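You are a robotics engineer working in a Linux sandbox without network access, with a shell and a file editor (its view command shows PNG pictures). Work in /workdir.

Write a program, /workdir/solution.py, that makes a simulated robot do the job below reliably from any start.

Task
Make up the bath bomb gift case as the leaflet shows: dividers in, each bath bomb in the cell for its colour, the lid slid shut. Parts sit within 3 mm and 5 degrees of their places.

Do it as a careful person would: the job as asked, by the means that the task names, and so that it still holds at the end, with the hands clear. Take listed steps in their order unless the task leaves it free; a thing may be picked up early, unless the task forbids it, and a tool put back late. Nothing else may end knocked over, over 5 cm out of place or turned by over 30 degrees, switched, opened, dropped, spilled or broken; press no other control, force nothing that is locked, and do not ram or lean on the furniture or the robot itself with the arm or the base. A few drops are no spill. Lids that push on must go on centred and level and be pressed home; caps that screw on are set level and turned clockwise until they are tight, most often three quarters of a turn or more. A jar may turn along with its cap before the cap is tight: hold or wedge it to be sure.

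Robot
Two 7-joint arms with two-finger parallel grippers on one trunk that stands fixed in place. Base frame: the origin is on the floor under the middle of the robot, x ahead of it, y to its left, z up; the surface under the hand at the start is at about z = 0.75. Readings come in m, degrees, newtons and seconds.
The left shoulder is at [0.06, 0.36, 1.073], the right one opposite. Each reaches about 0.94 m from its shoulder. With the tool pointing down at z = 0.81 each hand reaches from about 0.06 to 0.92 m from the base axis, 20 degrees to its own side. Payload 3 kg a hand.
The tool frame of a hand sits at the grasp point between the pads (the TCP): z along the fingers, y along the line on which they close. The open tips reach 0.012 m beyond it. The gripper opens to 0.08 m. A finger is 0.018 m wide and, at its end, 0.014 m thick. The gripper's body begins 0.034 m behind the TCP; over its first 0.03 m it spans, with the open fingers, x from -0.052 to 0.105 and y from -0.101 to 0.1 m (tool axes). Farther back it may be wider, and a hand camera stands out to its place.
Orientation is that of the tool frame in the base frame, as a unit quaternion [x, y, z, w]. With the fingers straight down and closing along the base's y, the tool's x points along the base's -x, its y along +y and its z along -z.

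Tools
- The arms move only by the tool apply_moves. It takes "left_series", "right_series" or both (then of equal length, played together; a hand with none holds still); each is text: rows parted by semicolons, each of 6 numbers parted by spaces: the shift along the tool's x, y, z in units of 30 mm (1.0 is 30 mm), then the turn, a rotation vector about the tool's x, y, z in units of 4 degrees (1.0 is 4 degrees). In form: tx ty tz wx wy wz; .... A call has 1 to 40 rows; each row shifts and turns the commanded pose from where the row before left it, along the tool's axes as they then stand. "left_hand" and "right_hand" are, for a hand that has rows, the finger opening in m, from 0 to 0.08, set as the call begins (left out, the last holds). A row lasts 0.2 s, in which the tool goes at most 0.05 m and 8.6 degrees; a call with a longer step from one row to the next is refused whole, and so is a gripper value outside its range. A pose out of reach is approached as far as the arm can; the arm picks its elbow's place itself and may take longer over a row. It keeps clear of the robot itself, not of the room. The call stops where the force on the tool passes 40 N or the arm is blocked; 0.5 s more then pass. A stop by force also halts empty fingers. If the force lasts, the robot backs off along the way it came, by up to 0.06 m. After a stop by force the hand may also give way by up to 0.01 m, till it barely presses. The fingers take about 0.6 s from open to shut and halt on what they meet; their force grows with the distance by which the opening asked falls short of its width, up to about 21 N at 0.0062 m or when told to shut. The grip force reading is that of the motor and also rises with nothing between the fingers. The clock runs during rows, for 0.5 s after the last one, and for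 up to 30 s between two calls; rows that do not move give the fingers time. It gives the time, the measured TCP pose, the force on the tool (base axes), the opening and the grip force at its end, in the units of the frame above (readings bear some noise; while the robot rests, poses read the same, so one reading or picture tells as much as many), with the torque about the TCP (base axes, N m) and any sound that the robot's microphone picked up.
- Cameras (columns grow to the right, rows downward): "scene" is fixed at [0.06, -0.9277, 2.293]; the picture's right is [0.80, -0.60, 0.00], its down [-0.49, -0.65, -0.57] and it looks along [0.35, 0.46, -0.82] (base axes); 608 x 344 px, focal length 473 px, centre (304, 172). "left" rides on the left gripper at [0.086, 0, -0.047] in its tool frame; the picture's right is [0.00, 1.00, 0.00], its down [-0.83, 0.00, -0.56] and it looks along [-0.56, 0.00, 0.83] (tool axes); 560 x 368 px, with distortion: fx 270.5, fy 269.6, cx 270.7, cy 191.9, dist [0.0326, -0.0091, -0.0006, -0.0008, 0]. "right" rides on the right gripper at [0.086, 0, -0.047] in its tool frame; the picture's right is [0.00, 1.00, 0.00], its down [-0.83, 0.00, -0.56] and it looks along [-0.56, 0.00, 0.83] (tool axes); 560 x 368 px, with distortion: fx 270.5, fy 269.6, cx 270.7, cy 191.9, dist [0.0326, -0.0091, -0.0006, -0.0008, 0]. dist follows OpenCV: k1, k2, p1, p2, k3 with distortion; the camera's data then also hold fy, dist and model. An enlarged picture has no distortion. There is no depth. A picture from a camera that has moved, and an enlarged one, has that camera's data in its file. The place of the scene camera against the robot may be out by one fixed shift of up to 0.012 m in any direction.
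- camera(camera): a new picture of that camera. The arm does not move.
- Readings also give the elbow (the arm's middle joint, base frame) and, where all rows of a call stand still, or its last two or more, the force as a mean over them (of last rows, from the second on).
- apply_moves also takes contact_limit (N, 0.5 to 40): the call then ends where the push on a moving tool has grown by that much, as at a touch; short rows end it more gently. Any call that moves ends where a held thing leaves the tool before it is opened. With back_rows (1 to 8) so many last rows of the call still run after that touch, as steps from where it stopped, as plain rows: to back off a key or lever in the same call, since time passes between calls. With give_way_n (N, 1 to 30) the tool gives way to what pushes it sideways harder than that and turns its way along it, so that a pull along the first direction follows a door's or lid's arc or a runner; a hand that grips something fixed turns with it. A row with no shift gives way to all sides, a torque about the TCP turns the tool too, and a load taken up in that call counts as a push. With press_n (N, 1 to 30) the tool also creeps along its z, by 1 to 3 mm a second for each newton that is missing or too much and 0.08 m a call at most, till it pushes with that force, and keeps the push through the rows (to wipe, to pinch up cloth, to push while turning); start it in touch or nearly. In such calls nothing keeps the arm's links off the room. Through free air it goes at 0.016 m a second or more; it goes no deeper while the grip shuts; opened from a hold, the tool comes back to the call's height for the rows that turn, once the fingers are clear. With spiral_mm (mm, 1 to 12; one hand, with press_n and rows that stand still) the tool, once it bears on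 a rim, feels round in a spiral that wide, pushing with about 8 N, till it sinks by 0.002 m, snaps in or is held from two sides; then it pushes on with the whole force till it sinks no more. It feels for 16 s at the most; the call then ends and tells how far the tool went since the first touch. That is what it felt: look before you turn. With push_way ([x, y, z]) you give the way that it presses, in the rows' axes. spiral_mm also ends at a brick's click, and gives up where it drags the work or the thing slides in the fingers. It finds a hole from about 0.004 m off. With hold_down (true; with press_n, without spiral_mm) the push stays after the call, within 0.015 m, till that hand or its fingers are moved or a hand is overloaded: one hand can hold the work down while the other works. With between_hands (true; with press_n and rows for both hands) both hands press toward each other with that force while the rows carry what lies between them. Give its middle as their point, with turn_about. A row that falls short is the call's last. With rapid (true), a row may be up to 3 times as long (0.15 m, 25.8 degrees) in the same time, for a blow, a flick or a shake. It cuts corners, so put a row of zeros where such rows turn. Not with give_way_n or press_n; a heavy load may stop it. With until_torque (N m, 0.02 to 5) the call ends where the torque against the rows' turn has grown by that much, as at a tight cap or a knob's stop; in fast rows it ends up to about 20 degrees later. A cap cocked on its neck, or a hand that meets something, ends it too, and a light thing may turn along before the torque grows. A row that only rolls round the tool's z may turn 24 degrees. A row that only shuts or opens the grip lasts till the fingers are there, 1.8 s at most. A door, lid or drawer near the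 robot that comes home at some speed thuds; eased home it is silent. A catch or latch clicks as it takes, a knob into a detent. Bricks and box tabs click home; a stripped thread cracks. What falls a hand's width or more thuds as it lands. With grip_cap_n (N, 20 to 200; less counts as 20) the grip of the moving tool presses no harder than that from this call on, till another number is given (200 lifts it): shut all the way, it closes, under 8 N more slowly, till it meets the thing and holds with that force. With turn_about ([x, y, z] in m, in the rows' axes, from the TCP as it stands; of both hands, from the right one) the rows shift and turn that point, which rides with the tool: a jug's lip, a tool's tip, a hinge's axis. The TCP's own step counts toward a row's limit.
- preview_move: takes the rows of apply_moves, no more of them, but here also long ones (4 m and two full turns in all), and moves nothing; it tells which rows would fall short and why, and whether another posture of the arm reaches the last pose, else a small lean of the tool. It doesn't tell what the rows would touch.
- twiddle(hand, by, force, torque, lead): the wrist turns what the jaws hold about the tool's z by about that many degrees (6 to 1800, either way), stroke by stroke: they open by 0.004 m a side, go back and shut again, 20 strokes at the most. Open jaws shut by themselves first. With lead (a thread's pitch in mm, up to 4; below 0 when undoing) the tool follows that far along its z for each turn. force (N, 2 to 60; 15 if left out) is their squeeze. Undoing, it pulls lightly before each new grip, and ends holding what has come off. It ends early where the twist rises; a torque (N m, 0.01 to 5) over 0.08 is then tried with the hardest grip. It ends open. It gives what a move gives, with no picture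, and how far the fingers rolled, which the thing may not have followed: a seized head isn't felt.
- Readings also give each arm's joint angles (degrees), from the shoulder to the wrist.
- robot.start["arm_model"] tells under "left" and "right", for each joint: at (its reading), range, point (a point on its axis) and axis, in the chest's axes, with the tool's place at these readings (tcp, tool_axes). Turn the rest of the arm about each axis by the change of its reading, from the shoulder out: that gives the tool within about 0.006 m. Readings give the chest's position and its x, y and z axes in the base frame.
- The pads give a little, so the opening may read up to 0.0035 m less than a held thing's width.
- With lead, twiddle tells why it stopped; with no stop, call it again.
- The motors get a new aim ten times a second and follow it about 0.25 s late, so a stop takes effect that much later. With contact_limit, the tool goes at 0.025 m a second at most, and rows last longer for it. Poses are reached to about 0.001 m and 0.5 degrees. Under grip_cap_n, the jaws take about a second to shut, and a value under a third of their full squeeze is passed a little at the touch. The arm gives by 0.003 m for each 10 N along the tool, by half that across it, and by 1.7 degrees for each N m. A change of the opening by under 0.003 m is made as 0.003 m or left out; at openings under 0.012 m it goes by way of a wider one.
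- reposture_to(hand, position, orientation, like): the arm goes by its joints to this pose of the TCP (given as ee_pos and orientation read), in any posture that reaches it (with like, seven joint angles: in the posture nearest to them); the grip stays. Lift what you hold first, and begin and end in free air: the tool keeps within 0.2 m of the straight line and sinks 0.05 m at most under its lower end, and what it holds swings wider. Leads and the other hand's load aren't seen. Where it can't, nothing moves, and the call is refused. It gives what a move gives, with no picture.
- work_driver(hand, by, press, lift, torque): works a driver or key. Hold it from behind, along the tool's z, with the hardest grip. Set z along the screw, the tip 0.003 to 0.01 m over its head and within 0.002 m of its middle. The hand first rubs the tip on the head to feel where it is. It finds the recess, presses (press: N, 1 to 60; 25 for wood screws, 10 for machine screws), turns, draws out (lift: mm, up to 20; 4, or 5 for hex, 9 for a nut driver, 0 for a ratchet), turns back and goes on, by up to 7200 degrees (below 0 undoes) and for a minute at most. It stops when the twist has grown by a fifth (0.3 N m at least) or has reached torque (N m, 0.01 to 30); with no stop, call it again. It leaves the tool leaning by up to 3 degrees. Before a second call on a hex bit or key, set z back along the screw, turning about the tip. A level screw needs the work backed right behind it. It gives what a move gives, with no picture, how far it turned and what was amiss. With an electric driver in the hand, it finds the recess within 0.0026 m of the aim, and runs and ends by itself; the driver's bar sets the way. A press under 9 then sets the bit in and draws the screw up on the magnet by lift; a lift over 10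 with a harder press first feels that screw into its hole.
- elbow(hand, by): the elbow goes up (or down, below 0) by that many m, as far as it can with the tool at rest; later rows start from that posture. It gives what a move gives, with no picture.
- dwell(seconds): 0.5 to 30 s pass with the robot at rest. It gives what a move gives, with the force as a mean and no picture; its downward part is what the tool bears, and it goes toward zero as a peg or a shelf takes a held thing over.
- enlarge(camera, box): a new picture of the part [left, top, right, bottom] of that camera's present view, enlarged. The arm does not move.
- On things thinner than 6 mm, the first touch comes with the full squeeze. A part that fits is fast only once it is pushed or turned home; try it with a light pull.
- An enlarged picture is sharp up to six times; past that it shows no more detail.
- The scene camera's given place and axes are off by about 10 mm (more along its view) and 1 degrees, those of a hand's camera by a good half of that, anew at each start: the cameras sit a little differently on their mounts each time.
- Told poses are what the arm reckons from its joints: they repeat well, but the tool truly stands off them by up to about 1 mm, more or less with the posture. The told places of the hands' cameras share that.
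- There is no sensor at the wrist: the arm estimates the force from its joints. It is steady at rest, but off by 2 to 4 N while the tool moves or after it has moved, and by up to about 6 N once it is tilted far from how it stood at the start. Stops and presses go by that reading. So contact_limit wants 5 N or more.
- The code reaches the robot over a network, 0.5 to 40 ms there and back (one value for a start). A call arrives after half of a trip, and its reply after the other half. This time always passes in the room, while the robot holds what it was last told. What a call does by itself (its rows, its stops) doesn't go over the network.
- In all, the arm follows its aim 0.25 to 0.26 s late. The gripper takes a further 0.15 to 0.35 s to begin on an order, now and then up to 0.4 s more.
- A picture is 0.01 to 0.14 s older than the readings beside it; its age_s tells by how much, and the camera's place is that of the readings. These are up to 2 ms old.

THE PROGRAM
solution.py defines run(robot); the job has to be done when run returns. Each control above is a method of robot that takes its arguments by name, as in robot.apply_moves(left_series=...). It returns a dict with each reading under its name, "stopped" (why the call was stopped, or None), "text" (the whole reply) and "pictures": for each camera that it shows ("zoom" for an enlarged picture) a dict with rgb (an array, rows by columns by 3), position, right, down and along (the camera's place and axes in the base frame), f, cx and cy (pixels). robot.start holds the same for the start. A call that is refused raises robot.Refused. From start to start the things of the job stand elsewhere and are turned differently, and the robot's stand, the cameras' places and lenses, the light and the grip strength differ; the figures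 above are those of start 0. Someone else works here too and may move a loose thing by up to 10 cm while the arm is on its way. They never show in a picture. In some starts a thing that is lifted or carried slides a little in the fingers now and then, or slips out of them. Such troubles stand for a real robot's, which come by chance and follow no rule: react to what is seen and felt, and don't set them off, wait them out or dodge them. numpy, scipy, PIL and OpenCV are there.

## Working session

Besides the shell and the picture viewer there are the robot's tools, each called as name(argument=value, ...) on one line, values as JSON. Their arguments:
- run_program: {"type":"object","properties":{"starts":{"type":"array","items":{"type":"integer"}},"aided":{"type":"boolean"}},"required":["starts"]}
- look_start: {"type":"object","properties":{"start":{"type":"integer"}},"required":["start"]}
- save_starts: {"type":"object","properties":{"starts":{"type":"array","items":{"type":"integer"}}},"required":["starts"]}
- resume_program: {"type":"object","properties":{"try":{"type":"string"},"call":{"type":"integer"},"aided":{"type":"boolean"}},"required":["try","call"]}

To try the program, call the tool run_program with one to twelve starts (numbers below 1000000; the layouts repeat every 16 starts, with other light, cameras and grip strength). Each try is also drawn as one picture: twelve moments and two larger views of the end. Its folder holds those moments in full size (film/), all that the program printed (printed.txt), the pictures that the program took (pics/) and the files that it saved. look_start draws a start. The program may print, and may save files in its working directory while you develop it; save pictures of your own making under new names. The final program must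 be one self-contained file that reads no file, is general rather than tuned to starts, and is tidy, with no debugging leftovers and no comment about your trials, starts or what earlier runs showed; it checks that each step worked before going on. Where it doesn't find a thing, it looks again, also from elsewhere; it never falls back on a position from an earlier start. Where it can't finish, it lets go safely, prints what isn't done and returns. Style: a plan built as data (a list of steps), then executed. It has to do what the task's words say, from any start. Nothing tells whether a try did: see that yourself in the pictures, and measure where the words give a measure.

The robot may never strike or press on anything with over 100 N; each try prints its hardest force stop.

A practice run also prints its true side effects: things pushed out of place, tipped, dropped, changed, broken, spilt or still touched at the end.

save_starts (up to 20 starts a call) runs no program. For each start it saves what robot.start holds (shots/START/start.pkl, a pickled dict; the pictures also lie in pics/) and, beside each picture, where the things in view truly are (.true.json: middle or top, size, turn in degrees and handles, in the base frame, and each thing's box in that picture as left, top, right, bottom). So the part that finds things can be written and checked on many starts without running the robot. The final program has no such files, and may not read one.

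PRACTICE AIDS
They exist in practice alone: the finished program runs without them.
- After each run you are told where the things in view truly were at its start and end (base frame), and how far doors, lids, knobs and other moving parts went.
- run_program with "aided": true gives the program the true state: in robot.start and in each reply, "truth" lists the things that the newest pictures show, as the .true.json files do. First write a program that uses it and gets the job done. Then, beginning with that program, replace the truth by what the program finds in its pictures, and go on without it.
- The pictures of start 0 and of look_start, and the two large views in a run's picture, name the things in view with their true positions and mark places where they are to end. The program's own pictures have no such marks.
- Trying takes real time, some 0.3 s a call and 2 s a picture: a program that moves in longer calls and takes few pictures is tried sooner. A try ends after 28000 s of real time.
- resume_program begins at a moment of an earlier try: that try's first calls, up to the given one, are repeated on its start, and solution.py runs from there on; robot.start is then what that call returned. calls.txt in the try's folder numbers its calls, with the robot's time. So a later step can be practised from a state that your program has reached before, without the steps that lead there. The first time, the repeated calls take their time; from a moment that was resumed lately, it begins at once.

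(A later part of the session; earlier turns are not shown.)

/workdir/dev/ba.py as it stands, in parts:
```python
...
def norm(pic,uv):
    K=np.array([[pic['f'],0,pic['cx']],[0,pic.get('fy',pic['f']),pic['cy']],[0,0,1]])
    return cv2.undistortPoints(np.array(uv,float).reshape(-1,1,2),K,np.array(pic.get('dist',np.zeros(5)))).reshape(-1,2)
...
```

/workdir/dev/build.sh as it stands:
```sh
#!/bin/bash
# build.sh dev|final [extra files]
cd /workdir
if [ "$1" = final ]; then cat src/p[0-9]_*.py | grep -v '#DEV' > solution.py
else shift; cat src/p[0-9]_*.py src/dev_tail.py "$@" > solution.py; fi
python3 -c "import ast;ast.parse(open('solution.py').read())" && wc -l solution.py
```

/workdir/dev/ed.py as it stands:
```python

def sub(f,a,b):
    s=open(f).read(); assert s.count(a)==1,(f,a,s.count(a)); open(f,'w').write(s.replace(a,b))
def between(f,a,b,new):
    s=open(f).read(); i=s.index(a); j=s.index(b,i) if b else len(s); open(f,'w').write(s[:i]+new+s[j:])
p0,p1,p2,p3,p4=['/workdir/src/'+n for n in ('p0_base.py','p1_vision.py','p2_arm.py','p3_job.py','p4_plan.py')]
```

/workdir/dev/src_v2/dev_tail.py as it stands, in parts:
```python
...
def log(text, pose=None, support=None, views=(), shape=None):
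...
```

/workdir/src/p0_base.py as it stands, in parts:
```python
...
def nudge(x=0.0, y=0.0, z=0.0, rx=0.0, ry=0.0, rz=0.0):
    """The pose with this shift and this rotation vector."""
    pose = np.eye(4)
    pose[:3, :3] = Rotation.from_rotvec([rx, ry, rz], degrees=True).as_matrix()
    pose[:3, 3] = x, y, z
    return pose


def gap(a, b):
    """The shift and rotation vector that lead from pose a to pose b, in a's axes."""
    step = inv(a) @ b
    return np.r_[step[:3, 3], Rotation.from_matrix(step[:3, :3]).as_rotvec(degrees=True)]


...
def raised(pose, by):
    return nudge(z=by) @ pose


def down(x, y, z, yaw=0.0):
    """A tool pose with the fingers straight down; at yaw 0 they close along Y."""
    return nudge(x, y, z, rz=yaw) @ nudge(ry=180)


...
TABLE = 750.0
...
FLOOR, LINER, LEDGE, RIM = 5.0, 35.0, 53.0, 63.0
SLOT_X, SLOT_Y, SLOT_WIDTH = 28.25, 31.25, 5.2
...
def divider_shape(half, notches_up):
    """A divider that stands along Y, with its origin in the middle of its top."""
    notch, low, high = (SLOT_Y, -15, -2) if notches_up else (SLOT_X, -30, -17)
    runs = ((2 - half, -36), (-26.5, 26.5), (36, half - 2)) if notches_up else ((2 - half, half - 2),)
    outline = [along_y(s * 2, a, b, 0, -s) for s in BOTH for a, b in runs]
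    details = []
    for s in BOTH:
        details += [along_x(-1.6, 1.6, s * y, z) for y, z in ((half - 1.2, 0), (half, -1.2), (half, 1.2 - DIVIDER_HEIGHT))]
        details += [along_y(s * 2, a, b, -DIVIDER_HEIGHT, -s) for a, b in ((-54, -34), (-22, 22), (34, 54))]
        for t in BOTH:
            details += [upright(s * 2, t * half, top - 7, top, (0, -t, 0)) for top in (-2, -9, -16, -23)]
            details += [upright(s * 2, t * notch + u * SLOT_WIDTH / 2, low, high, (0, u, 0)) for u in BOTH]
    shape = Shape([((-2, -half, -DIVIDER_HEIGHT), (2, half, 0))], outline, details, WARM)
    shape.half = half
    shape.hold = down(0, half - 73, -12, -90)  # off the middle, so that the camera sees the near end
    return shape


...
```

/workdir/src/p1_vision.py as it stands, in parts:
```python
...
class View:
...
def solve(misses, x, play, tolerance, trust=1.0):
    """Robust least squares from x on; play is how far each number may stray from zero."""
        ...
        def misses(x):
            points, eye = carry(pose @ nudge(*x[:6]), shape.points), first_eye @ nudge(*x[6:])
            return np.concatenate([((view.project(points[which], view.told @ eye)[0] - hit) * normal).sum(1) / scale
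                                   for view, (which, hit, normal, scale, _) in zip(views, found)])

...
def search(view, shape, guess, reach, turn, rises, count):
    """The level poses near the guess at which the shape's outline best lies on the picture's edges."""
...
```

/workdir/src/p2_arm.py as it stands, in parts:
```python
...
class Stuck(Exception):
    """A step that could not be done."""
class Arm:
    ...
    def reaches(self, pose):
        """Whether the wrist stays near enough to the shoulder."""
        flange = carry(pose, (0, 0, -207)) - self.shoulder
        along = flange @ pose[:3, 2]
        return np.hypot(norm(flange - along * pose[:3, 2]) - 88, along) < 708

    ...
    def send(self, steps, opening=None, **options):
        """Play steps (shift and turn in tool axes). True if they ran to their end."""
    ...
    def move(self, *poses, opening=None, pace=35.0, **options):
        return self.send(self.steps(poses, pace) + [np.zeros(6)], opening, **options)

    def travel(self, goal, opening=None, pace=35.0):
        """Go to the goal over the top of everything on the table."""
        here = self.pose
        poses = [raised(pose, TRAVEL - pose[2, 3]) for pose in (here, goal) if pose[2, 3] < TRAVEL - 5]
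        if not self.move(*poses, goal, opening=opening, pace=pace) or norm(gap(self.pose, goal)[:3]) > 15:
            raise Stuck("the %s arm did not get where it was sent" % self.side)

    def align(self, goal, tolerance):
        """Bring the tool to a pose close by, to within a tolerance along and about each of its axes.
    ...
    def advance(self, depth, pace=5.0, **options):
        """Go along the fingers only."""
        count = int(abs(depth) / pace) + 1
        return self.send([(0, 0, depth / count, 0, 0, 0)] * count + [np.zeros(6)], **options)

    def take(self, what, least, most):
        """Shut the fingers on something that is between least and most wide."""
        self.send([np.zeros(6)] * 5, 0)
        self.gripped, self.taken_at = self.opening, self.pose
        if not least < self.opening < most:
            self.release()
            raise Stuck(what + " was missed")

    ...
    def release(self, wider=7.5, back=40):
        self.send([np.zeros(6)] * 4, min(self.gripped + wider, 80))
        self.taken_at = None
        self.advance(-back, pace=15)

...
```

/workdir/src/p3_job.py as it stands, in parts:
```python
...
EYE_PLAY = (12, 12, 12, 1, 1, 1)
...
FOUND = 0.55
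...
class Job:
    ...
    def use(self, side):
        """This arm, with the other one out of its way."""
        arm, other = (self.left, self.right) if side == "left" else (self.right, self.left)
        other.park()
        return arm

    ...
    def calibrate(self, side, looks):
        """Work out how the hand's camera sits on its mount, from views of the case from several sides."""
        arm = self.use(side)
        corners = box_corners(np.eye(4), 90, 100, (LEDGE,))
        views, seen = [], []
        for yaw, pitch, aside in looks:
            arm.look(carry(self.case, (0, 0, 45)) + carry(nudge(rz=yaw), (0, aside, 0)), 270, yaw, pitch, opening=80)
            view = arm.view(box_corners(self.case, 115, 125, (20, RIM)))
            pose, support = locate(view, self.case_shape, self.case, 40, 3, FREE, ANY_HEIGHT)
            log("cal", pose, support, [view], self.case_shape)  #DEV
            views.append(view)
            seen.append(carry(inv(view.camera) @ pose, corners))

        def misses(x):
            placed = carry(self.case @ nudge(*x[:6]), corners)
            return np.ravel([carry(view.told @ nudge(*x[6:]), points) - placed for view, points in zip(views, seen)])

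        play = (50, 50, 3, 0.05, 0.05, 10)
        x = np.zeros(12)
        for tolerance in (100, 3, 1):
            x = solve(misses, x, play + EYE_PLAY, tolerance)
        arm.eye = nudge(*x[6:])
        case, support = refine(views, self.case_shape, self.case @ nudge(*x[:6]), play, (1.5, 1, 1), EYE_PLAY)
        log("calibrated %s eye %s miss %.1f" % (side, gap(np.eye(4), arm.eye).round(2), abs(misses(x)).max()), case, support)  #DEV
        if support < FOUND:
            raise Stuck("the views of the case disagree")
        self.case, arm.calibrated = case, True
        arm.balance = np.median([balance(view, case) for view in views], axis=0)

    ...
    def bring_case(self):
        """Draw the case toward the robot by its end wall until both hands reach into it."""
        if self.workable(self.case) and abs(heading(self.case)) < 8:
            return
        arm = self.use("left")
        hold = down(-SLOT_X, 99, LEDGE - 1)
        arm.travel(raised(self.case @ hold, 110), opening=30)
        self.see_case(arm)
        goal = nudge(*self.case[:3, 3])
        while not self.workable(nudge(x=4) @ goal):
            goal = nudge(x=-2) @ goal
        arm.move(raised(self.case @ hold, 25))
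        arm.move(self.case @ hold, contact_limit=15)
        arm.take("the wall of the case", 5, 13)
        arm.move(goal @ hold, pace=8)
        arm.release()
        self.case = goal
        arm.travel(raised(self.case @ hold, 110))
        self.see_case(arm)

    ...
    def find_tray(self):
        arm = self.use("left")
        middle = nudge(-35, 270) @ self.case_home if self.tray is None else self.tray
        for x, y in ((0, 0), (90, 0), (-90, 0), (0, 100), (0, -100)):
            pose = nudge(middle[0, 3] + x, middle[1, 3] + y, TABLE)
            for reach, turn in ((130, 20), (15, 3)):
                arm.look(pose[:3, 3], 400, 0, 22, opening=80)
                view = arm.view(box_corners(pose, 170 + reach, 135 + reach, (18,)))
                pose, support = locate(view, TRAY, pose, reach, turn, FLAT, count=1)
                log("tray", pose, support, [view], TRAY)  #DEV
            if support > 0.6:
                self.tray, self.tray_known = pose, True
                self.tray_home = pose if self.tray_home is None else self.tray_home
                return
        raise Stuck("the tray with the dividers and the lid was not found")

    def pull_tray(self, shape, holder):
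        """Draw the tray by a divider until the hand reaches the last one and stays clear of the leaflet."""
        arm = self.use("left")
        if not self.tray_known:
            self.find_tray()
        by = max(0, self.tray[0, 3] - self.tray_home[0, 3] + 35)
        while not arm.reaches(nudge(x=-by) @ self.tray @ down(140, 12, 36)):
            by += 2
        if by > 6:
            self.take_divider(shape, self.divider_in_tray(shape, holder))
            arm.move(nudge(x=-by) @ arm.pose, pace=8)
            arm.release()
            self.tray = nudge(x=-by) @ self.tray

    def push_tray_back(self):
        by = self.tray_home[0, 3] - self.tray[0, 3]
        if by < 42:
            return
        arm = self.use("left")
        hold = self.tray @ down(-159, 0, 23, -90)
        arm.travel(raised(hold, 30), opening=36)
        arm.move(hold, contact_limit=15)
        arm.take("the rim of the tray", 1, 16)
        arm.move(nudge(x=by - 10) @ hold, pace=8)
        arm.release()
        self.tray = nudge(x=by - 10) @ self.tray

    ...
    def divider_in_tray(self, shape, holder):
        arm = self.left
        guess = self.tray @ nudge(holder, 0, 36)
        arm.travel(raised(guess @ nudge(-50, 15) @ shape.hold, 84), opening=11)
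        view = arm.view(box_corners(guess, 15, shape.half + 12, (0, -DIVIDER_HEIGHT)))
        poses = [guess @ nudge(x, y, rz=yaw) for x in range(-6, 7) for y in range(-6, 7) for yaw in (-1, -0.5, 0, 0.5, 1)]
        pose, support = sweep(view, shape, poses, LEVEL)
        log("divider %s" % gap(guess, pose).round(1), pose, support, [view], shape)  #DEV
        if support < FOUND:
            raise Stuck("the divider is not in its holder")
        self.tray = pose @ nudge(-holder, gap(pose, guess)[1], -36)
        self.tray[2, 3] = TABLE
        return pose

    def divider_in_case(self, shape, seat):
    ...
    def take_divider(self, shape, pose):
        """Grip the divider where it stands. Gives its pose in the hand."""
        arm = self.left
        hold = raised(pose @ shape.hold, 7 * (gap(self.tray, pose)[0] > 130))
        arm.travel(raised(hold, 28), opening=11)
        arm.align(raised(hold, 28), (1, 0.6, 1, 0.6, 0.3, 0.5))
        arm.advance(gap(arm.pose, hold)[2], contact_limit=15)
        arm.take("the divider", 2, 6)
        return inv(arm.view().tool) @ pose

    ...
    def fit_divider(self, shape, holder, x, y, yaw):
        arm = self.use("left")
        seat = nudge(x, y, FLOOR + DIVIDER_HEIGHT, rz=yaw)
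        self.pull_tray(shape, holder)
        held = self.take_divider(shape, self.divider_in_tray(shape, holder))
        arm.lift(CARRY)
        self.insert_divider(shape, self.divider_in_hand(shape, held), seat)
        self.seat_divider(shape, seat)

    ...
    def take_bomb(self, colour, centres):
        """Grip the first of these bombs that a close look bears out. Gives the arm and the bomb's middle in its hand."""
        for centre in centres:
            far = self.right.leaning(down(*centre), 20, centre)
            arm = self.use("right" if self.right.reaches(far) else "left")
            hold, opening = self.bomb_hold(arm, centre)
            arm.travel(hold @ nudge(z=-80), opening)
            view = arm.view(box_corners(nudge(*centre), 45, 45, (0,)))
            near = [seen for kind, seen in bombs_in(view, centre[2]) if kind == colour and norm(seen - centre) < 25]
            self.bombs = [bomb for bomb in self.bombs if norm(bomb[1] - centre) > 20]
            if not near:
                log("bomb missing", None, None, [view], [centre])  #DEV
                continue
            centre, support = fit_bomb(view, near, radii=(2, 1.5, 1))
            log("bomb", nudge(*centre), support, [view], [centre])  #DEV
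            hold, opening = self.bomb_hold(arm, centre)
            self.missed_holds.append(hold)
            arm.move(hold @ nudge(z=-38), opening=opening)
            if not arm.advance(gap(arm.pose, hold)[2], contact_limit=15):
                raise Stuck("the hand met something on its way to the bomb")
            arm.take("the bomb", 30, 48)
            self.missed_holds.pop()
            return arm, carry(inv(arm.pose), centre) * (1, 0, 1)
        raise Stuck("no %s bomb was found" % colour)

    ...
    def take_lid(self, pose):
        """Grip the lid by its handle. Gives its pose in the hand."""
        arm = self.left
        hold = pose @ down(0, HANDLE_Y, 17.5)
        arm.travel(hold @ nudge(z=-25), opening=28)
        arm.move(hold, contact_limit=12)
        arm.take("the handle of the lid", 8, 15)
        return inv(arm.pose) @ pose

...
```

run_program(starts=[34,48,49,50,51,52,53,54,55,56], aided=true)

```text
start 34: the program ran to its end; ended at 547 s after 413 calls; force stops 0; side effects: none; picture: runs/024_start34/film.png
truly, at the start (base frame, m): wooden gift case middle [0.76, 0.016, 0.781], turned -88.0 degrees; long divider middle [0.769, 0.265, 0.77], turned -90.0 degrees; short divider middle [0.825, 0.265, 0.77], turned -90.0 degrees; long divider middle [0.741, 0.265, 0.77], turned -90.0 degrees; short divider middle [0.797, 0.265, 0.77], turned -90.0 degrees; pink bath bomb middle [0.603, -0.179, 0.78], turned -89.0 degrees; pink bath bomb middle [0.605, -0.245, 0.78], turned -89.0 degrees; yellow bath bomb middle [0.606, -0.31, 0.78], turned -89.0 degrees; blue bath bomb middle [0.669, -0.177, 0.78], turned -89.0 degrees; yellow bath bomb middle [0.616, -0.412, 0.772], turned 32.0 degrees; pink bath bomb middle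 [0.734, -0.409, 0.772], turned -75.0 degrees; blue bath bomb middle [0.735, -0.175, 0.78], turned -89.0 degrees; blue bath bomb middle [0.737, -0.241, 0.78], turned -89.0 degrees; yellow bath bomb middle [0.738, -0.307, 0.78], turned -89.0 degrees; sliding lid middle [0.625, 0.267, 0.782], turned -90.0 degrees; white kit tray middle [0.671, -0.243, 0.759], turned -89.0 degrees
truly, at the end (base frame, m): wooden gift case middle [0.62, 0.015, 0.781], turned -89.0 degrees; long divider middle [0.591, 0.016, 0.771], turned -89.0 degrees; short divider middle [0.619, 0.047, 0.771], turned 0.0 degrees; long divider middle [0.647, 0.016, 0.771], turned -89.0 degrees; short divider middle [0.62, -0.015, 0.771], turned 1.0 degrees; pink bath bomb middle [0.677, 0.016, 0.777], turned -144.0 degrees; pink bath bomb middle [0.563, 0.078, 0.777], turned -58.0 degrees; yellow bath bomb middle [0.619, 0.079, 0.777], turned -88.0 degrees; blue bath bomb middle [0.62, 0.015, 0.777], turned -88.0 degrees; yellow bath bomb middle [0.677, -0.046, 0.777], turned 33.0 degrees; pink bath bomb middle [0.62, -0.047, 0.777], turned -74.0 degrees; blue bath bomb middle [0.675, 0.079, 0.777], turned -62.0 degrees; blue bath bomb middle [0.564, -0.047, 0.777], turned -63.0 degrees; yellow bath bomb middle [0.563, 0.015, 0.777], turned -89.0 degrees; sliding lid middle [0.619, 0.017, 0.813], turned -89.0 degrees; grey kit tray middle [0.651, 0.265, 0.761], turned -90.0 degrees
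bring the case within reach: the case is not where it was
fit the left short divider: the load slid in the fingers
fit the left short divider: the load slid in the fingers

start 48: the program ran to its end; ended at 471 s after 357 calls; force stops 0; side effects: none; picture: runs/024_start48/film.png
truly, at the start (base frame, m): wooden gift case middle [0.753, -0.115, 0.781], turned -90.0 degrees; long divider middle [0.769, 0.165, 0.77], turned -90.0 degrees; short divider middle [0.825, 0.165, 0.77], turned -90.0 degrees; long divider middle [0.741, 0.165, 0.77], turned -90.0 degrees; short divider middle [0.797, 0.165, 0.77], turned -90.0 degrees; pink bath bomb middle [0.585, -0.283, 0.78], turned -90.0 degrees; pink bath bomb middle [0.584, -0.349, 0.78], turned -90.0 degrees; yellow bath bomb middle [0.584, -0.415, 0.78], turned -90.0 degrees; blue bath bomb middle [0.651, -0.283, 0.78], turned -90.0 degrees; yellow bath bomb middle [0.65, -0.349, 0.78], turned -90.0 degrees; pink bath bomb middle [0.65, -0.415, 0.78], turned -90.0 degrees; blue bath bomb middle [0.717, -0.283, 0.78], turned -90.0 degrees; blue bath bomb middle [0.716, -0.415, 0.78], turned 153.0 degrees; yellow bath bomb middle [0.689, -0.52, 0.772], turned 134.0 degrees; sliding lid middle [0.625, 0.168, 0.782], turned -90.0 degrees; white kit tray middle [0.65, -0.349, 0.759], turned -90.0 degrees
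truly, at the end (base frame, m): wooden gift case middle [0.661, -0.113, 0.781], turned -90.0 degrees; long divider middle [0.633, -0.113, 0.771], turned -90.0 degrees; short divider middle [0.662, -0.082, 0.771], turned 0.0 degrees; long divider middle [0.689, -0.113, 0.771], turned -90.0 degrees; short divider middle [0.661, -0.145, 0.771], turned 0.0 degrees; pink bath bomb middle [0.717, -0.115, 0.777], turned -60.0 degrees; pink bath bomb middle [0.604, -0.051, 0.777], turned -120.0 degrees; yellow bath bomb middle [0.604, -0.112, 0.777], turned -90.0 degrees; blue bath bomb middle [0.661, -0.113, 0.777], turned -115.0 degrees; yellow bath bomb middle [0.661, -0.05, 0.777], turned -90.0 degrees; pink bath bomb middle [0.661, -0.177, 0.777], turned -60.0 degrees; blue bath bomb middle [0.718, -0.052, 0.777], turned -90.0 degrees; blue bath bomb middle [0.604, -0.177, 0.777], turned 152.0 degrees; yellow bath bomb middle [0.718, -0.176, 0.777], turned 134.0 degrees; sliding lid middle [0.661, -0.112, 0.813], turned -90.0 degrees; white kit tray middle [0.65, -0.344, 0.759], turned -90.0 degrees

start 49: the program ran to its end; ended at 465 s after 366 calls; force stops 0; side effects: none; picture: runs/024_start49/film.png
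truly, at the start (base frame, m): wooden gift case middle [0.662, 0.092, 0.781], turned -92.0 degrees; long divider middle [0.716, 0.358, 0.77], turned -93.0 degrees; short divider middle [0.771, 0.355, 0.77], turned -93.0 degrees; long divider middle [0.688, 0.359, 0.77], turned -93.0 degrees; short divider middle [0.743, 0.357, 0.77], turned -93.0 degrees; pink bath bomb middle [0.513, -0.076, 0.78], turned -92.0 degrees; pink bath bomb middle [0.511, -0.142, 0.78], turned -92.0 degrees; yellow bath bomb middle [0.508, -0.208, 0.78], turned -92.0 degrees; blue bath bomb middle [0.579, -0.078, 0.78], turned -92.0 degrees; yellow bath bomb middle [0.576, -0.144, 0.78], turned -92.0 degrees; pink bath bomb middle [0.567, -0.289, 0.772], turned -28.0 degrees; blue bath bomb middle [0.645, -0.081, 0.78], turned -92.0 degrees; blue bath bomb middle [0.642, -0.147, 0.78], turned -92.0 degrees; yellow bath bomb middle [0.64, -0.213, 0.78], turned -92.0 degrees; sliding lid middle [0.572, 0.367, 0.782], turned -93.0 degrees; white kit tray middle [0.576, -0.144, 0.759], turned -92.0 degrees
truly, at the end (base frame, m): wooden gift case middle [0.612, 0.111, 0.781], turned -93.0 degrees; long divider middle [0.583, 0.112, 0.771], turned -93.0 degrees; short divider middle [0.614, 0.142, 0.771], turned -3.0 degrees; long divider middle [0.64, 0.109, 0.771], turned -93.0 degrees; short divider middle [0.61, 0.079, 0.771], turned -4.0 degrees; pink bath bomb middle [0.668, 0.108, 0.777], turned -126.0 degrees; pink bath bomb middle [0.559, 0.177, 0.777], turned -126.0 degrees; yellow bath bomb middle [0.665, 0.045, 0.777], turned -96.0 degrees; blue bath bomb middle [0.612, 0.111, 0.777], turned -121.0 degrees; yellow bath bomb middle [0.616, 0.173, 0.777], turned -96.0 degrees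; pink bath bomb middle [0.608, 0.049, 0.777], turned -32.0 degrees; blue bath bomb middle [0.672, 0.17, 0.777], turned -126.0 degrees; blue bath bomb middle [0.552, 0.052, 0.777], turned -126.0 degrees; yellow bath bomb middle [0.556, 0.114, 0.777], turned -96.0 degrees; sliding lid middle [0.611, 0.112, 0.813], turned -93.0 degrees; grey kit tray middle [0.596, 0.362, 0.761], turned -92.0 degrees
bring the case within reach: the wall of the case was missed

start 50: the program ran to its end; ended at 491 s after 383 calls; force stops 0; side effects: none; picture: runs/024_start50/film.png
truly, at the start (base frame, m): wooden gift case middle [0.76, 0.016, 0.781], turned -88.0 degrees; long divider middle [0.769, 0.265, 0.77], turned -90.0 degrees; short divider middle [0.825, 0.265, 0.77], turned -90.0 degrees; long divider middle [0.741, 0.265, 0.77], turned -90.0 degrees; short divider middle [0.797, 0.265, 0.77], turned -90.0 degrees; pink bath bomb middle [0.603, -0.179, 0.78], turned -89.0 degrees; pink bath bomb middle [0.605, -0.245, 0.78], turned -89.0 degrees; yellow bath bomb middle [0.606, -0.31, 0.78], turned -89.0 degrees; blue bath bomb middle [0.669, -0.177, 0.78], turned -89.0 degrees; yellow bath bomb middle [0.616, -0.412, 0.772], turned 32.0 degrees; pink bath bomb middle [0.734, -0.409, 0.772], turned -75.0 degrees; blue bath bomb middle [0.735, -0.175, 0.78], turned -89.0 degrees; blue bath bomb middle [0.737, -0.241, 0.78], turned -89.0 degrees; yellow bath bomb middle [0.738, -0.307, 0.78], turned -89.0 degrees; sliding lid middle [0.625, 0.267, 0.782], turned -90.0 degrees; grey kit tray middle [0.685, 0.265, 0.761], turned -90.0 degrees
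truly, at the end (base frame, m): wooden gift case middle [0.693, 0.015, 0.781], turned -90.0 degrees; long divider middle [0.665, 0.016, 0.771], turned -90.0 degrees; short divider middle [0.693, 0.047, 0.771], turned 0.0 degrees; long divider middle [0.722, 0.015, 0.771], turned -90.0 degrees; short divider middle [0.693, -0.016, 0.771], turned 0.0 degrees; pink bath bomb middle [0.75, 0.016, 0.777], turned -58.0 degrees; pink bath bomb middle [0.637, 0.078, 0.777], turned -59.0 degrees; yellow bath bomb middle [0.636, 0.015, 0.777], turned -89.0 degrees; blue bath bomb middle [0.751, 0.078, 0.777], turned -89.0 degrees; yellow bath bomb middle [0.749, -0.047, 0.777], turned 31.0 degrees; pink bath bomb middle [0.692, -0.047, 0.777], turned -75.0 degrees; blue bath bomb middle [0.693, 0.016, 0.777], turned -59.0 degrees; blue bath bomb middle [0.636, -0.047, 0.777], turned -63.0 degrees; yellow bath bomb middle [0.692, 0.078, 0.777], turned -89.0 degrees; sliding lid middle [0.693, 0.017, 0.813], turned -90.0 degrees; grey kit tray middle [0.652, 0.264, 0.761], turned -90.0 degrees

start 51: the program ran to its end; ended at 436 s after 329 calls; force stops 0; side effects: none; picture: runs/024_start51/film.png
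truly, at the start (base frame, m): wooden gift case middle [0.7, 0.05, 0.781], turned -90.0 degrees; long divider middle [0.763, 0.339, 0.77], turned -81.0 degrees; short divider middle [0.818, 0.348, 0.77], turned -81.0 degrees; long divider middle [0.735, 0.334, 0.77], turned -81.0 degrees; short divider middle [0.791, 0.343, 0.77], turned -81.0 degrees; pink bath bomb middle [0.562, -0.115, 0.78], turned -95.0 degrees; pink bath bomb middle [0.556, -0.181, 0.78], turned -95.0 degrees; yellow bath bomb middle [0.549, -0.247, 0.78], turned -95.0 degrees; blue bath bomb middle [0.627, -0.121, 0.78], turned -95.0 degrees; yellow bath bomb middle [0.621, -0.187, 0.78], turned -95.0 degrees; pink bath bomb middle [0.618, -0.338, 0.772], turned -9.0 degrees; blue bath bomb middle [0.693, -0.127, 0.78], turned -95.0 degrees; blue bath bomb middle [0.687, -0.193, 0.78], turned -95.0 degrees; yellow bath bomb middle [0.681, -0.259, 0.78], turned -95.0 degrees; sliding lid middle [0.621, 0.318, 0.782], turned -81.0 degrees; white kit tray middle [0.621, -0.187, 0.759], turned -95.0 degrees
truly, at the end (base frame, m): wooden gift case middle [0.67, 0.049, 0.781], turned -90.0 degrees; long divider middle [0.641, 0.049, 0.771], turned -90.0 degrees; short divider middle [0.669, 0.08, 0.771], turned 0.0 degrees; long divider middle [0.698, 0.049, 0.771], turned -90.0 degrees; short divider middle [0.67, 0.017, 0.771], turned 0.0 degrees; pink bath bomb middle [0.727, 0.048, 0.777], turned -120.0 degrees; pink bath bomb middle [0.614, 0.111, 0.777], turned -120.0 degrees; yellow bath bomb middle [0.726, -0.013, 0.777], turned -95.0 degrees; blue bath bomb middle [0.67, 0.049, 0.777], turned -115.0 degrees; yellow bath bomb middle [0.671, 0.111, 0.777], turned -95.0 degrees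; pink bath bomb middle [0.669, -0.014, 0.777], turned -9.0 degrees; blue bath bomb middle [0.727, 0.112, 0.777], turned -160.0 degrees; blue bath bomb middle [0.613, -0.014, 0.777], turned -120.0 degrees; yellow bath bomb middle [0.613, 0.048, 0.777], turned -95.0 degrees; sliding lid middle [0.669, 0.05, 0.813], turned -90.0 degrees; grey kit tray middle [0.646, 0.324, 0.761], turned -81.0 degrees

start 52: the program ran to its end; ended at 448 s after 335 calls; force stops 0; side effects: none; picture: runs/024_start52/film.png
truly, at the start (base frame, m): wooden gift case middle [0.727, 0.113, 0.781], turned -105.0 degrees; long divider middle [0.776, 0.397, 0.77], turned -91.0 degrees; short divider middle [0.832, 0.396, 0.77], turned -91.0 degrees; long divider middle [0.748, 0.398, 0.77], turned -91.0 degrees; short divider middle [0.804, 0.396, 0.77], turned -91.0 degrees; pink bath bomb middle [0.591, -0.081, 0.78], turned -87.0 degrees; pink bath bomb middle [0.595, -0.147, 0.78], turned -87.0 degrees; yellow bath bomb middle [0.599, -0.212, 0.78], turned -87.0 degrees; blue bath bomb middle [0.657, -0.077, 0.78], turned -87.0 degrees; yellow bath bomb middle [0.629, -0.312, 0.772], turned 105.0 degrees; pink bath bomb middle [0.665, -0.208, 0.78], turned -87.0 degrees; blue bath bomb middle [0.723, -0.073, 0.78], turned -87.0 degrees; blue bath bomb middle [0.727, -0.139, 0.78], turned -87.0 degrees; yellow bath bomb middle [0.748, -0.31, 0.772], turned -159.0 degrees; sliding lid middle [0.632, 0.403, 0.782], turned -91.0 degrees; white kit tray middle [0.661, -0.143, 0.759], turned -87.0 degrees
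truly, at the end (base frame, m): wooden gift case middle [0.624, 0.113, 0.781], turned -90.0 degrees; long divider middle [0.595, 0.113, 0.771], turned -90.0 degrees; short divider middle [0.623, 0.145, 0.771], turned 1.0 degrees; long divider middle [0.652, 0.114, 0.771], turned -89.0 degrees; short divider middle [0.624, 0.082, 0.771], turned 0.0 degrees; pink bath bomb middle [0.68, 0.114, 0.777], turned -56.0 degrees; pink bath bomb middle [0.567, 0.176, 0.777], turned -56.0 degrees; yellow bath bomb middle [0.624, 0.176, 0.777], turned -86.0 degrees; blue bath bomb middle [0.624, 0.114, 0.777], turned -86.0 degrees; yellow bath bomb middle [0.567, 0.113, 0.777], turned 106.0 degrees; pink bath bomb middle [0.624, 0.051, 0.777], turned -86.0 degrees; blue bath bomb middle [0.68, 0.176, 0.777], turned -61.0 degrees; blue bath bomb middle [0.568, 0.05, 0.777], turned -86.0 degrees; yellow bath bomb middle [0.68, 0.051, 0.777], turned -158.0 degrees; sliding lid middle [0.624, 0.115, 0.813], turned -90.0 degrees; grey kit tray middle [0.66, 0.399, 0.761], turned -91.0 degrees

start 53: the program ran to its end; ended at 451 s after 351 calls; force stops 0; side effects: none; picture: runs/024_start53/film.png
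truly, at the start (base frame, m): wooden gift case middle [0.724, 0.061, 0.781], turned -90.0 degrees; long divider middle [0.773, 0.333, 0.77], turned -88.0 degrees; short divider middle [0.829, 0.334, 0.77], turned -88.0 degrees; long divider middle [0.745, 0.332, 0.77], turned -88.0 degrees; short divider middle [0.801, 0.333, 0.77], turned -88.0 degrees; pink bath bomb middle [0.593, -0.12, 0.78], turned -94.0 degrees; pink bath bomb middle [0.589, -0.186, 0.78], turned -94.0 degrees; yellow bath bomb middle [0.585, -0.252, 0.78], turned -94.0 degrees; blue bath bomb middle [0.659, -0.124, 0.78], turned -94.0 degrees; yellow bath bomb middle [0.655, -0.19, 0.78], turned -94.0 degrees; pink bath bomb middle [0.715, -0.358, 0.772], turned -122.0 degrees; blue bath bomb middle [0.725, -0.128, 0.78], turned -94.0 degrees; blue bath bomb middle [0.72, -0.194, 0.78], turned -94.0 degrees; yellow bath bomb middle [0.716, -0.26, 0.78], turned -94.0 degrees; sliding lid middle [0.629, 0.331, 0.782], turned -88.0 degrees; grey kit tray middle [0.689, 0.33, 0.761], turned -88.0 degrees
truly, at the end (base frame, m): wooden gift case middle [0.663, 0.061, 0.781], turned -90.0 degrees; long divider middle [0.635, 0.061, 0.771], turned -90.0 degrees; short divider middle [0.663, 0.092, 0.771], turned 0.0 degrees; long divider middle [0.692, 0.061, 0.771], turned -90.0 degrees; short divider middle [0.663, 0.03, 0.771], turned 0.0 degrees; pink bath bomb middle [0.721, 0.062, 0.777], turned -118.0 degrees; pink bath bomb middle [0.607, 0.123, 0.777], turned -119.0 degrees; yellow bath bomb middle [0.607, 0.06, 0.777], turned -93.0 degrees; blue bath bomb middle [0.664, 0.06, 0.777], turned -118.0 degrees; yellow bath bomb middle [0.663, 0.123, 0.777], turned -94.0 degrees; pink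 bath bomb middle [0.664, -0.002, 0.777], turned -122.0 degrees; blue bath bomb middle [0.72, 0.124, 0.777], turned -53.0 degrees; blue bath bomb middle [0.608, -0.003, 0.777], turned -118.0 degrees; yellow bath bomb middle [0.72, -0.001, 0.777], turned -94.0 degrees; sliding lid middle [0.663, 0.062, 0.813], turned -90.0 degrees; grey kit tray middle [0.656, 0.329, 0.761], turned -88.0 degrees

start 54: the program ran to its end; ended at 439 s after 340 calls; force stops 0; side effects: none; picture: runs/024_start54/film.png
truly, at the start (base frame, m): wooden gift case middle [0.595, -0.041, 0.781], turned -91.0 degrees; long divider middle [0.676, 0.214, 0.77], turned -89.0 degrees; short divider middle [0.732, 0.215, 0.77], turned -89.0 degrees; long divider middle [0.648, 0.214, 0.77], turned -89.0 degrees; short divider middle [0.704, 0.215, 0.77], turned -89.0 degrees; pink bath bomb middle [0.492, -0.226, 0.78], turned -87.0 degrees; pink bath bomb middle [0.495, -0.292, 0.78], turned -87.0 degrees; yellow bath bomb middle [0.499, -0.358, 0.78], turned -87.0 degrees; blue bath bomb middle [0.558, -0.223, 0.78], turned -87.0 degrees; yellow bath bomb middle [0.574, -0.473, 0.772], turned 66.0 degrees; pink bath bomb middle [0.564, -0.355, 0.78], turned -87.0 degrees; blue bath bomb middle [0.624, -0.22, 0.78], turned -87.0 degrees; blue bath bomb middle [0.627, -0.286, 0.78], turned -87.0 degrees; yellow bath bomb middle [0.63, -0.352, 0.78], turned -87.0 degrees; sliding lid middle [0.532, 0.214, 0.782], turned -89.0 degrees; grey kit tray middle [0.592, 0.213, 0.761], turned -89.0 degrees
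truly, at the end (base frame, m): wooden gift case middle [0.593, -0.045, 0.781], turned -91.0 degrees; long divider middle [0.565, -0.045, 0.771], turned -91.0 degrees; short divider middle [0.594, -0.015, 0.771], turned -1.0 degrees; long divider middle [0.622, -0.046, 0.771], turned -91.0 degrees; short divider middle [0.592, -0.077, 0.771], turned -1.0 degrees; pink bath bomb middle [0.65, -0.047, 0.777], turned -118.0 degrees; pink bath bomb middle [0.539, 0.019, 0.777], turned -58.0 degrees; yellow bath bomb middle [0.538, -0.044, 0.777], turned -87.0 degrees; blue bath bomb middle [0.651, 0.017, 0.777], turned -88.0 degrees; yellow bath bomb middle [0.649, -0.109, 0.777], turned 66.0 degrees; pink bath bomb middle [0.592, -0.108, 0.777], turned -88.0 degrees; blue bath bomb middle [0.593, -0.045, 0.777], turned -63.0 degrees; blue bath bomb middle [0.536, -0.106, 0.777], turned -62.0 degrees; yellow bath bomb middle [0.595, 0.018, 0.777], turned -88.0 degrees; sliding lid middle [0.593, -0.043, 0.813], turned -91.0 degrees; white kit tray middle [0.562, -0.29, 0.759], turned -87.0 degrees

start 55: the program ran to its end; ended at 450 s after 344 calls; force stops 0; side effects: none; picture: runs/024_start55/film.png
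truly, at the start (base frame, m): wooden gift case middle [0.724, 0.069, 0.781], turned -75.0 degrees; long divider middle [0.767, 0.352, 0.77], turned -87.0 degrees; short divider middle [0.823, 0.355, 0.77], turned -87.0 degrees; long divider middle [0.739, 0.351, 0.77], turned -87.0 degrees; short divider middle [0.795, 0.354, 0.77], turned -87.0 degrees; pink bath bomb middle [0.579, -0.134, 0.78], turned -90.0 degrees; pink bath bomb middle [0.579, -0.2, 0.78], turned -90.0 degrees; yellow bath bomb middle [0.579, -0.266, 0.78], turned -90.0 degrees; blue bath bomb middle [0.645, -0.134, 0.78], turned -90.0 degrees; yellow bath bomb middle [0.645, -0.2, 0.78], turned -90.0 degrees; pink bath bomb middle [0.645, -0.266, 0.78], turned -90.0 degrees; blue bath bomb middle [0.711, -0.134, 0.78], turned -90.0 degrees; blue bath bomb middle [0.689, -0.369, 0.772], turned 100.0 degrees; yellow bath bomb middle [0.711, -0.266, 0.78], turned -90.0 degrees; sliding lid middle [0.623, 0.347, 0.782], turned -87.0 degrees; white kit tray middle [0.645, -0.2, 0.759], turned -90.0 degrees
truly, at the end (base frame, m): wooden gift case middle [0.656, 0.069, 0.781], turned -90.0 degrees; long divider middle [0.628, 0.069, 0.771], turned -90.0 degrees; short divider middle [0.656, 0.101, 0.771], turned 0.0 degrees; long divider middle [0.685, 0.069, 0.771], turned -90.0 degrees; short divider middle [0.656, 0.038, 0.771], turned 0.0 degrees; pink bath bomb middle [0.714, 0.069, 0.777], turned -60.0 degrees; pink bath bomb middle [0.6, 0.132, 0.777], turned -60.0 degrees; yellow bath bomb middle [0.713, 0.007, 0.777], turned -90.0 degrees; blue bath bomb middle [0.656, 0.07, 0.777], turned -45.0 degrees; yellow bath bomb middle [0.657, 0.132, 0.777], turned -90.0 degrees; pink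 bath bomb middle [0.656, 0.007, 0.777], turned -60.0 degrees; blue bath bomb middle [0.712, 0.132, 0.777], turned -90.0 degrees; blue bath bomb middle [0.6, 0.007, 0.777], turned 100.0 degrees; yellow bath bomb middle [0.6, 0.07, 0.777], turned -90.0 degrees; sliding lid middle [0.657, 0.07, 0.813], turned -90.0 degrees; grey kit tray middle [0.649, 0.348, 0.761], turned -87.0 degrees

start 56: the program ran to its end; ended at 429 s after 319 calls; force stops 0; side effects: none; picture: runs/024_start56/film.png
truly, at the start (base frame, m): wooden gift case middle [0.781, 0.014, 0.781], turned -90.0 degrees; long divider middle [0.817, 0.261, 0.77], turned -89.0 degrees; short divider middle [0.873, 0.262, 0.77], turned -89.0 degrees; long divider middle [0.789, 0.26, 0.77], turned -89.0 degrees; short divider middle [0.845, 0.261, 0.77], turned -89.0 degrees; pink bath bomb middle [0.619, -0.164, 0.78], turned -91.0 degrees; pink bath bomb middle [0.618, -0.23, 0.78], turned -91.0 degrees; yellow bath bomb middle [0.618, -0.296, 0.78], turned -91.0 degrees; blue bath bomb middle [0.685, -0.164, 0.78], turned -91.0 degrees; yellow bath bomb middle [0.68, -0.418, 0.772], turned -125.0 degrees; pink bath bomb middle [0.797, -0.415, 0.772], turned 44.0 degrees; blue bath bomb middle [0.751, -0.165, 0.78], turned -91.0 degrees; blue bath bomb middle [0.75, -0.231, 0.78], turned -91.0 degrees; yellow bath bomb middle [0.75, -0.297, 0.78], turned -91.0 degrees; sliding lid middle [0.673, 0.261, 0.782], turned -89.0 degrees; grey kit tray middle [0.733, 0.26, 0.761], turned -89.0 degrees
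truly, at the end (base frame, m): wooden gift case middle [0.695, 0.013, 0.781], turned -90.0 degrees; long divider middle [0.667, 0.013, 0.771], turned -90.0 degrees; short divider middle [0.694, 0.044, 0.771], turned 0.0 degrees; long divider middle [0.723, 0.013, 0.771], turned -89.0 degrees; short divider middle [0.695, -0.018, 0.771], turned 0.0 degrees; pink bath bomb middle [0.751, 0.014, 0.777], turned -115.0 degrees; pink bath bomb middle [0.639, 0.075, 0.777], turned -121.0 degrees; yellow bath bomb middle [0.639, 0.013, 0.777], turned -91.0 degrees; blue bath bomb middle [0.694, 0.013, 0.777], turned -91.0 degrees; yellow bath bomb middle [0.752, -0.049, 0.777], turned -125.0 degrees; pink bath bomb middle [0.696, -0.05, 0.777], turned 44.0 degrees; blue bath bomb middle [0.751, 0.076, 0.777], turned -155.0 degrees; blue bath bomb middle [0.639, -0.049, 0.777], turned -66.0 degrees; yellow bath bomb middle [0.695, 0.076, 0.777], turned -91.0 degrees; sliding lid middle [0.695, 0.015, 0.813], turned -90.0 degrees; grey kit tray middle [0.7, 0.259, 0.761], turned -89.0 degrees
```

```bash
cd /workdir && for s in 49 34; do sed -n '/bring the case/,/calibrate the right/p' runs/024_start$s/log.txt | grep -v -e align | sed 's/  */ /g' | cut -c1-120 | head -14; done; sed -n '/left short/,/put a pink/p' runs/024_start34/log.txt | grep -e TRUTH -e STUCK -e '^held' -e '^divider' -e 'in case' | cut -c1-110; grep -h offsets runs/024*/log.txt | python3 -c "
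import sys,numpy as np
for l in sys.stdin: o=np.array(eval(l[8:])); print(np.linalg.norm(o,axis=1).max().round(1),end=' ')"; cat > dev/ends.py <<'E'
import glob,re,sys,numpy as np
for r in sorted(glob.glob('/workdir/runs/'+sys.argv[1])):
    L=open(r+'/log.txt').read()
    g=lambda k: np.array([p.split() for p in re.findall(r'END .*%s \[(.*)\]'%k,L)],float)
    P=g('bomb')[:,:2]; o=P-np.round(P/(56.5,62.5))*(56.5,62.5)
    print(r[-11:],'bombs',o.mean(0).round(1),np.linalg.norm(o,axis=1).max().round(1),'lid',g('lid'),'divz',g('divider')[:,2], re.findall(r'STUCK (.*)',L))
E
echo; python3 dev/ends.py '024*'
```

```text
===== bring the case within reach
 mv l t=16.5 n=12 [636.3 192. 911.5] yaw -1.8 F [3.6, 1.6, 2.3] open 30.2 0.0 
see_case [661.71 92.9 750.16] yaw -1.69 sup 0.96 #006
 mv l t=18.1 n=4 [636.9 192.4 827.1] yaw -1.4 F [2.7, 1.5, -0.6] open 30.2 0.1 
 mv l t=19.6 n=2 [636.4 192.8 815.3] yaw -1.6 F [4.3, 1.6, 2.1] open 30.4 0.6 STOP stopped in row 1 (left hand): the for
 mv l t=21.5 n=5 [636.4 192.8 815.3] yaw -1.6 F [2.9, 0.0, 0.4] open 0.0 21.1 
 mv l t=23.2 n=4 [636.4 192.8 815.3] yaw -1.6 F [3.0, 0.7, 0.1] open 8.1 0.0 
 mv l t=24.6 n=4 [636.2 193. 854.3] yaw -1.6 F [4.3, -0.2, 0.0] open 8.1 0.1 
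STUCK the wall of the case was missed
===== bring the case within reach
 mv l t=27.3 n=11 [ 498.6 100.6 1120.5] yaw -0.2 F [2.6, 1.0, -0.8] open 79.8 0.0 
find_case [611.7 112.57 749.61] yaw -3.29 sup 0.92 #007
===== calibrate the right camera
===== bring the case within reach
 mv l t=16.3 n=13 [727.8 114.7 911.7] yaw 2.2 F [-0.2, 0.7, 3.0] open 30.5 0.1 
see_case [759.82 16.14 749.15] yaw 2.37 sup 0.87 #006
 mv l t=17.9 n=4 [728. 114.5 825.5] yaw 2.6 F [-0.1, 0.3, 2.0] open 30.5 0.0 
 mv l t=19.6 n=2 [727.4 113.4 801.5] yaw 2.1 F [0.2, -0.1, 2.0] open 30.5 0.1 
 mv l t=21.5 n=5 [727.4 113.6 801.5] yaw 2.1 F [0.2, 0.9, 2.6] open 7.9 21.0 
 mv l t=23.8 n=9 [663. 115.3 801.6] yaw 0.6 F [2.4, 1.1, 2.1] open 7.9 21.1 
 mv l t=25.5 n=4 [663.1 115.3 801.6] yaw 0.1 F [2.6, 1.1, 2.0] open 15.9 0.1 
 mv l t=26.9 n=4 [663.1 115.3 841.2] yaw 0.1 F [-0.2, -0.3, 1.3] open 15.9 0.2 
 mv l t=28.2 n=4 [663.7 114.8 911.8] yaw -0.0 F [1.3, 0.8, 0.3] open 15.9 0.0 
see_case [692.77 16.14 749.16] yaw 0.38 sup 0.32 #007
STUCK the case is not where it was
===== bring the case within reach
 mv l t=30.7 n=9 [ 499.8 100.6 1119.1] yaw 0.1 F [1.1, -1.0, 0.7] open 80.0 0.0 
divider [ 0.2 -0.7 -0.  -0.  -0.   0.1] [790.64 265.5  786.03] yaw 0.52 sup 0.82  #034
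      TRUTH in hand short divider [-12.0, -0.0, 12.0] 0
held [-0.31  0.94 -7.48  0.05 -0.16 -0.05] [790.   265.58 893.07] yaw 0.66 sup 0.98  #035
STUCK the load slid in the fingers
      TRUTH in hand short divider [-12.0, 0.0, 15.0] 2
divider [ 0.2 -0.3  0.2 -0.  -0.   0.4] [791.09 266.02 786.2 ] yaw 0.73 sup 0.82  #039
      TRUTH in hand short divider [-12.0, -0.0, 12.0] 0
      TRUTH in hand short divider [-10.0, -0.0, 24.0] 12
held [-0.12  0.83 -7.02 -0.11  0.04  0.09] [791.19 265.7  894.04] yaw 1.00 sup 0.86  #040
STUCK the load slid in the fingers
divider [-0.1 -0.4  0.  -0.  -0.   0.5] [791.49 265.06 786.03] yaw 0.76 sup 0.83  #044
      TRUTH in hand short divider [-12.0, 1.0, 11.0] 0
held [-0.08  0.28 -7.   -0.1  -0.14  0.16] [791.34 264.78 894.5 ] yaw 0.70 sup 0.98  #045
in case [-1.2  1.1] [618.7   47.23 786.24] yaw 90.60 sup 0.84  #049
3.7 1.1 2.8 1.7 1.1 2.9 1.5 1.2 1.1 1.6 2.2 0.9 1.8 0.9 1.1 
024_start34 bombs [-0.2  0.8] 1.6 lid [[-1.  2. 63.]] divz [21. 21. 21. 21.] ['the case is not where it was', 'the load slid in the fingers', 'the load slid in the fingers']
024_start48 bombs [-0.1 -0.7] 2.1 lid [[ 0.  1. 63.]] divz [21. 21. 21. 21.] []
024_start49 bombs [0. 0.] 0.8 lid [[-1.1  0.9 63. ]] divz [21. 21. 21. 21.] ['the wall of the case was missed']
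024_start50 bombs [-0.1  0.6] 1.6 lid [[ 0.  2. 63.]] divz [21. 21. 21. 21.] []
024_start51 bombs [ 0.  -0.3] 1.1 lid [[-1.  1. 63.]] divz [21. 21. 21. 21.] []
024_start52 bombs [-0.2  0.4] 1.1 lid [[ 0.  2. 63.]] divz [21. 21. 21. 21.] []
024_start53 bombs [ 0.8 -0.3] 2.1 lid [[ 0.  1. 63.]] divz [21. 21. 21. 21.] []
024_start54 bombs [0.7 0. ] 1.5 lid [[-0.  2. 63.]] divz [21. 21. 21. 21.] []
024_start55 bombs [0.4 0.6] 1.5 lid [[ 1.  1. 63.]] divz [21. 21. 21. 21.] []
024_start56 bombs [0.1 0.2] 1.1 lid [[ 0.  2. 63.]] divz [21. 21. 21. 21.] []
```

```bash
cd /workdir && grep -h '^calibrated' runs/02[124]*/log.txt | grep -o 'miss [0-9.]*' | sort -k2 -n | tail -3 | tr '\n' ' '; grep -h '^cal ' runs/02[124]*/log.txt | grep -o 'sup [0-9.]*' | sort -k2 -n | head -3 | tr '\n' ' '; for k in see_case find_case tray divider 'in case' 'lid \[' 'lid held' 'lid shut' 'bomb '; do echo; echo -n "$k: "; grep -h "^$k" runs/024*/log.txt | grep -o 'sup [0-9.]*' | sort -k2 -n | head -6 | cut -c5- | tr '\n' ' '; done; echo; grep -h '^in case' runs/02[24]*/log.txt | python3 -c "
import sys,re,numpy as np
o=np.array([re.search(r'\[(.*?)\]',l).group(1).split() for l in sys.stdin],float).max(1); print(np.sort(o).round(1))"
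python3 - <<'E'
exec(open('/workdir/dev/ed.py').read())
sub(p0,'down(0, half - 73, -12, -90)','down(0, half - 73, -14, -90)')
sub(p3,'''        arm = self.use(side)
        corners =''','''        arm = self.use(side)
        arm.eye = np.eye(4)
        corners =''')
sub(p3,'''            log("cal", pose, support, [view], self.case_shape)  #DEV
''','''            log("cal", pose, support, [view], self.case_shape)  #DEV
            if support < FOUND:
                raise Stuck("the case is not where it was")
''')
sub(p3,'''            x = solve(misses, x, play + EYE_PLAY, tolerance)
        arm.eye =''','''            x = solve(misses, x, play + EYE_PLAY, tolerance)
        if abs(misses(x)).max() > 4:
            raise Stuck("the views of the case disagree")
        arm.eye =''')
sub(p3,'''        if support < FOUND:
            raise Stuck("the views of the case disagree")
        self.case, arm''','''        self.case, arm''')
sub(p3,'''        hold = down(-SLOT_X, 99, LEDGE - 1)
''','''        holds = [down(x, 99, LEDGE - 1) @ nudge(ry=-lean) for x, lean in ((-28, 0), (-55, 0), (-55, 10))]
        hold = next((hold for hold in holds if arm.reaches(self.case @ hold)), holds[-1])
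''')
sub(p3,'''        arm.move(self.case @ hold, contact_limit=15)
        arm.take("the wall''','''        arm.touch_down(self.case @ hold)
        arm.take("the wall''')
between(p3,'    def pull_tray','    def push_tray_back','''    def pull_tray(self, shape, pose):
        """Draw the tray by this divider until the hand reaches the last one and stays clear of the leaflet.

        True if that was needed.
        """
        arm = self.left
        by = max(0, self.tray[0, 3] - self.tray_home[0, 3] + 35)
        while not arm.reaches(nudge(x=-by) @ self.tray @ down(140, 12, 36)):
            by += 2
        if by > 6:
            self.take_divider(shape, pose)
            arm.move(nudge(x=-by) @ arm.pose, pace=8)
            arm.release()
            self.tray = nudge(x=-by) @ self.tray
        return by > 6

''')
sub(p3,'''                self.tray_home = pose if self.tray_home is None else self.tray_home
''','')
sub(p3,'''        self.tray[2, 3] = TABLE
''','''        self.tray[2, 3] = TABLE
        self.tray_home = self.tray if self.tray_home is None else self.tray_home
''')
sub(p3,'''        self.pull_tray(shape, holder)
        held = self.take_divider(shape, self.divider_in_tray(shape, holder))
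''','''        if not self.tray_known:
            self.find_tray()
        pose = self.divider_in_tray(shape, holder)
        if self.pull_tray(shape, pose):
            pose = self.divider_in_tray(shape, holder)
        held = self.take_divider(shape, pose)
''')
sub(p3,'if by < 42:','if by < 41:')
sub(p3,'''        arm.move(hold, contact_limit=15)
        arm.take("the rim''','''        arm.touch_down(hold)
        arm.take("the rim''')
sub(p3,'''        arm.move(hold, contact_limit=12)
        arm.take("the handle''','''        arm.touch_down(hold)
        arm.take("the handle''')
sub(p3,'''            if not arm.advance(gap(arm.pose, hold)[2], contact_limit=15):
                raise Stuck("the hand met something on its way to the bomb")
''','''            arm.touch_down(hold, straight=True)
''') if False else None
between(p3,'''        hold = raised(pose @ shape.hold, 7''','''        arm.take("the divider"''','''        hold = pose @ shape.hold
        arm.travel(raised(hold, 30), opening=11)
        arm.align(raised(hold, 30), (1, 0.6, 1, 0.6, 0.3, 0.5))
        if gap(self.tray, pose)[0] > 130:  # the fingers must be nearly shut to pass the rim of the tray
            arm.advance(gap(arm.pose, hold)[2] - 11, contact_limit=15)
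            arm.send([np.zeros(6)] * 5, 5.5)
        arm.advance(gap(arm.pose, hold)[2], pace=4, contact_limit=12)
''')
sub(p2,'''    def take(self''','''    def touch_down(self, goal):
        if not self.move(goal, contact_limit=15):
            raise Stuck("the %s hand met something on its way down" % self.side)

    def take(self''')
E
cat > dev/x2.py <<'E'
PLAN = PLAN[:9]
E
dev/build.sh dev dev/x2.py; python3 - <<'E'
exec(open('/workdir/src/p0_base.py').read())
print((down(0,0,0)@nudge(ry=-10))[:3,2])
E
```

```text
miss 0.9 miss 0.9 miss 0.9 sup 0.73 sup 0.76 sup 0.76 
see_case: 0.32 0.80 0.82 0.82 0.83 0.83 
find_case: 0.59 0.67 0.69 0.72 0.81 0.81 
tray: 0.72 0.74 0.75 0.76 0.77 0.80 
divider: 0.80 0.81 0.81 0.82 0.82 0.82 
in case: 0.71 0.72 0.74 0.74 0.75 0.75 
lid \[: 0.74 0.94 0.95 0.97 0.97 0.97 
lid held: 0.74 0.74 0.80 0.82 0.82 0.82 
lid shut: 0.86 0.87 0.88 0.90 0.91 0.92 
bomb : 0.91 0.93 0.93 0.94 0.94 0.95 
[-0.8 -0.2 -0.1  0.   0.1  0.1  0.3  0.3  0.3  0.3  0.4  0.4  0.4  0.4
  0.5  0.5  0.5  0.5  0.5  0.6  0.6  0.6  0.6  0.6  0.6  0.7  0.7  0.7
  0.7  0.7  0.7  0.7  0.7  0.8  0.8  0.8  0.8  0.8  0.9  0.9  0.9  0.9
  0.9  0.9  0.9  0.9  1.   1.   1.   1.   1.1  1.1  1.1  1.1  1.1  1.1
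  1.1  1.2  1.2  1.2  1.2  1.2  1.2  1.2  1.3  1.3  1.3  1.4  1.5  1.6
  1.7  1.7  1.8  1.9  1.9  1.9  1.9  2.1  2.1  2.2  2.3]
1271 solution.py
[ 0.17364818  0.         -0.98480775]
```

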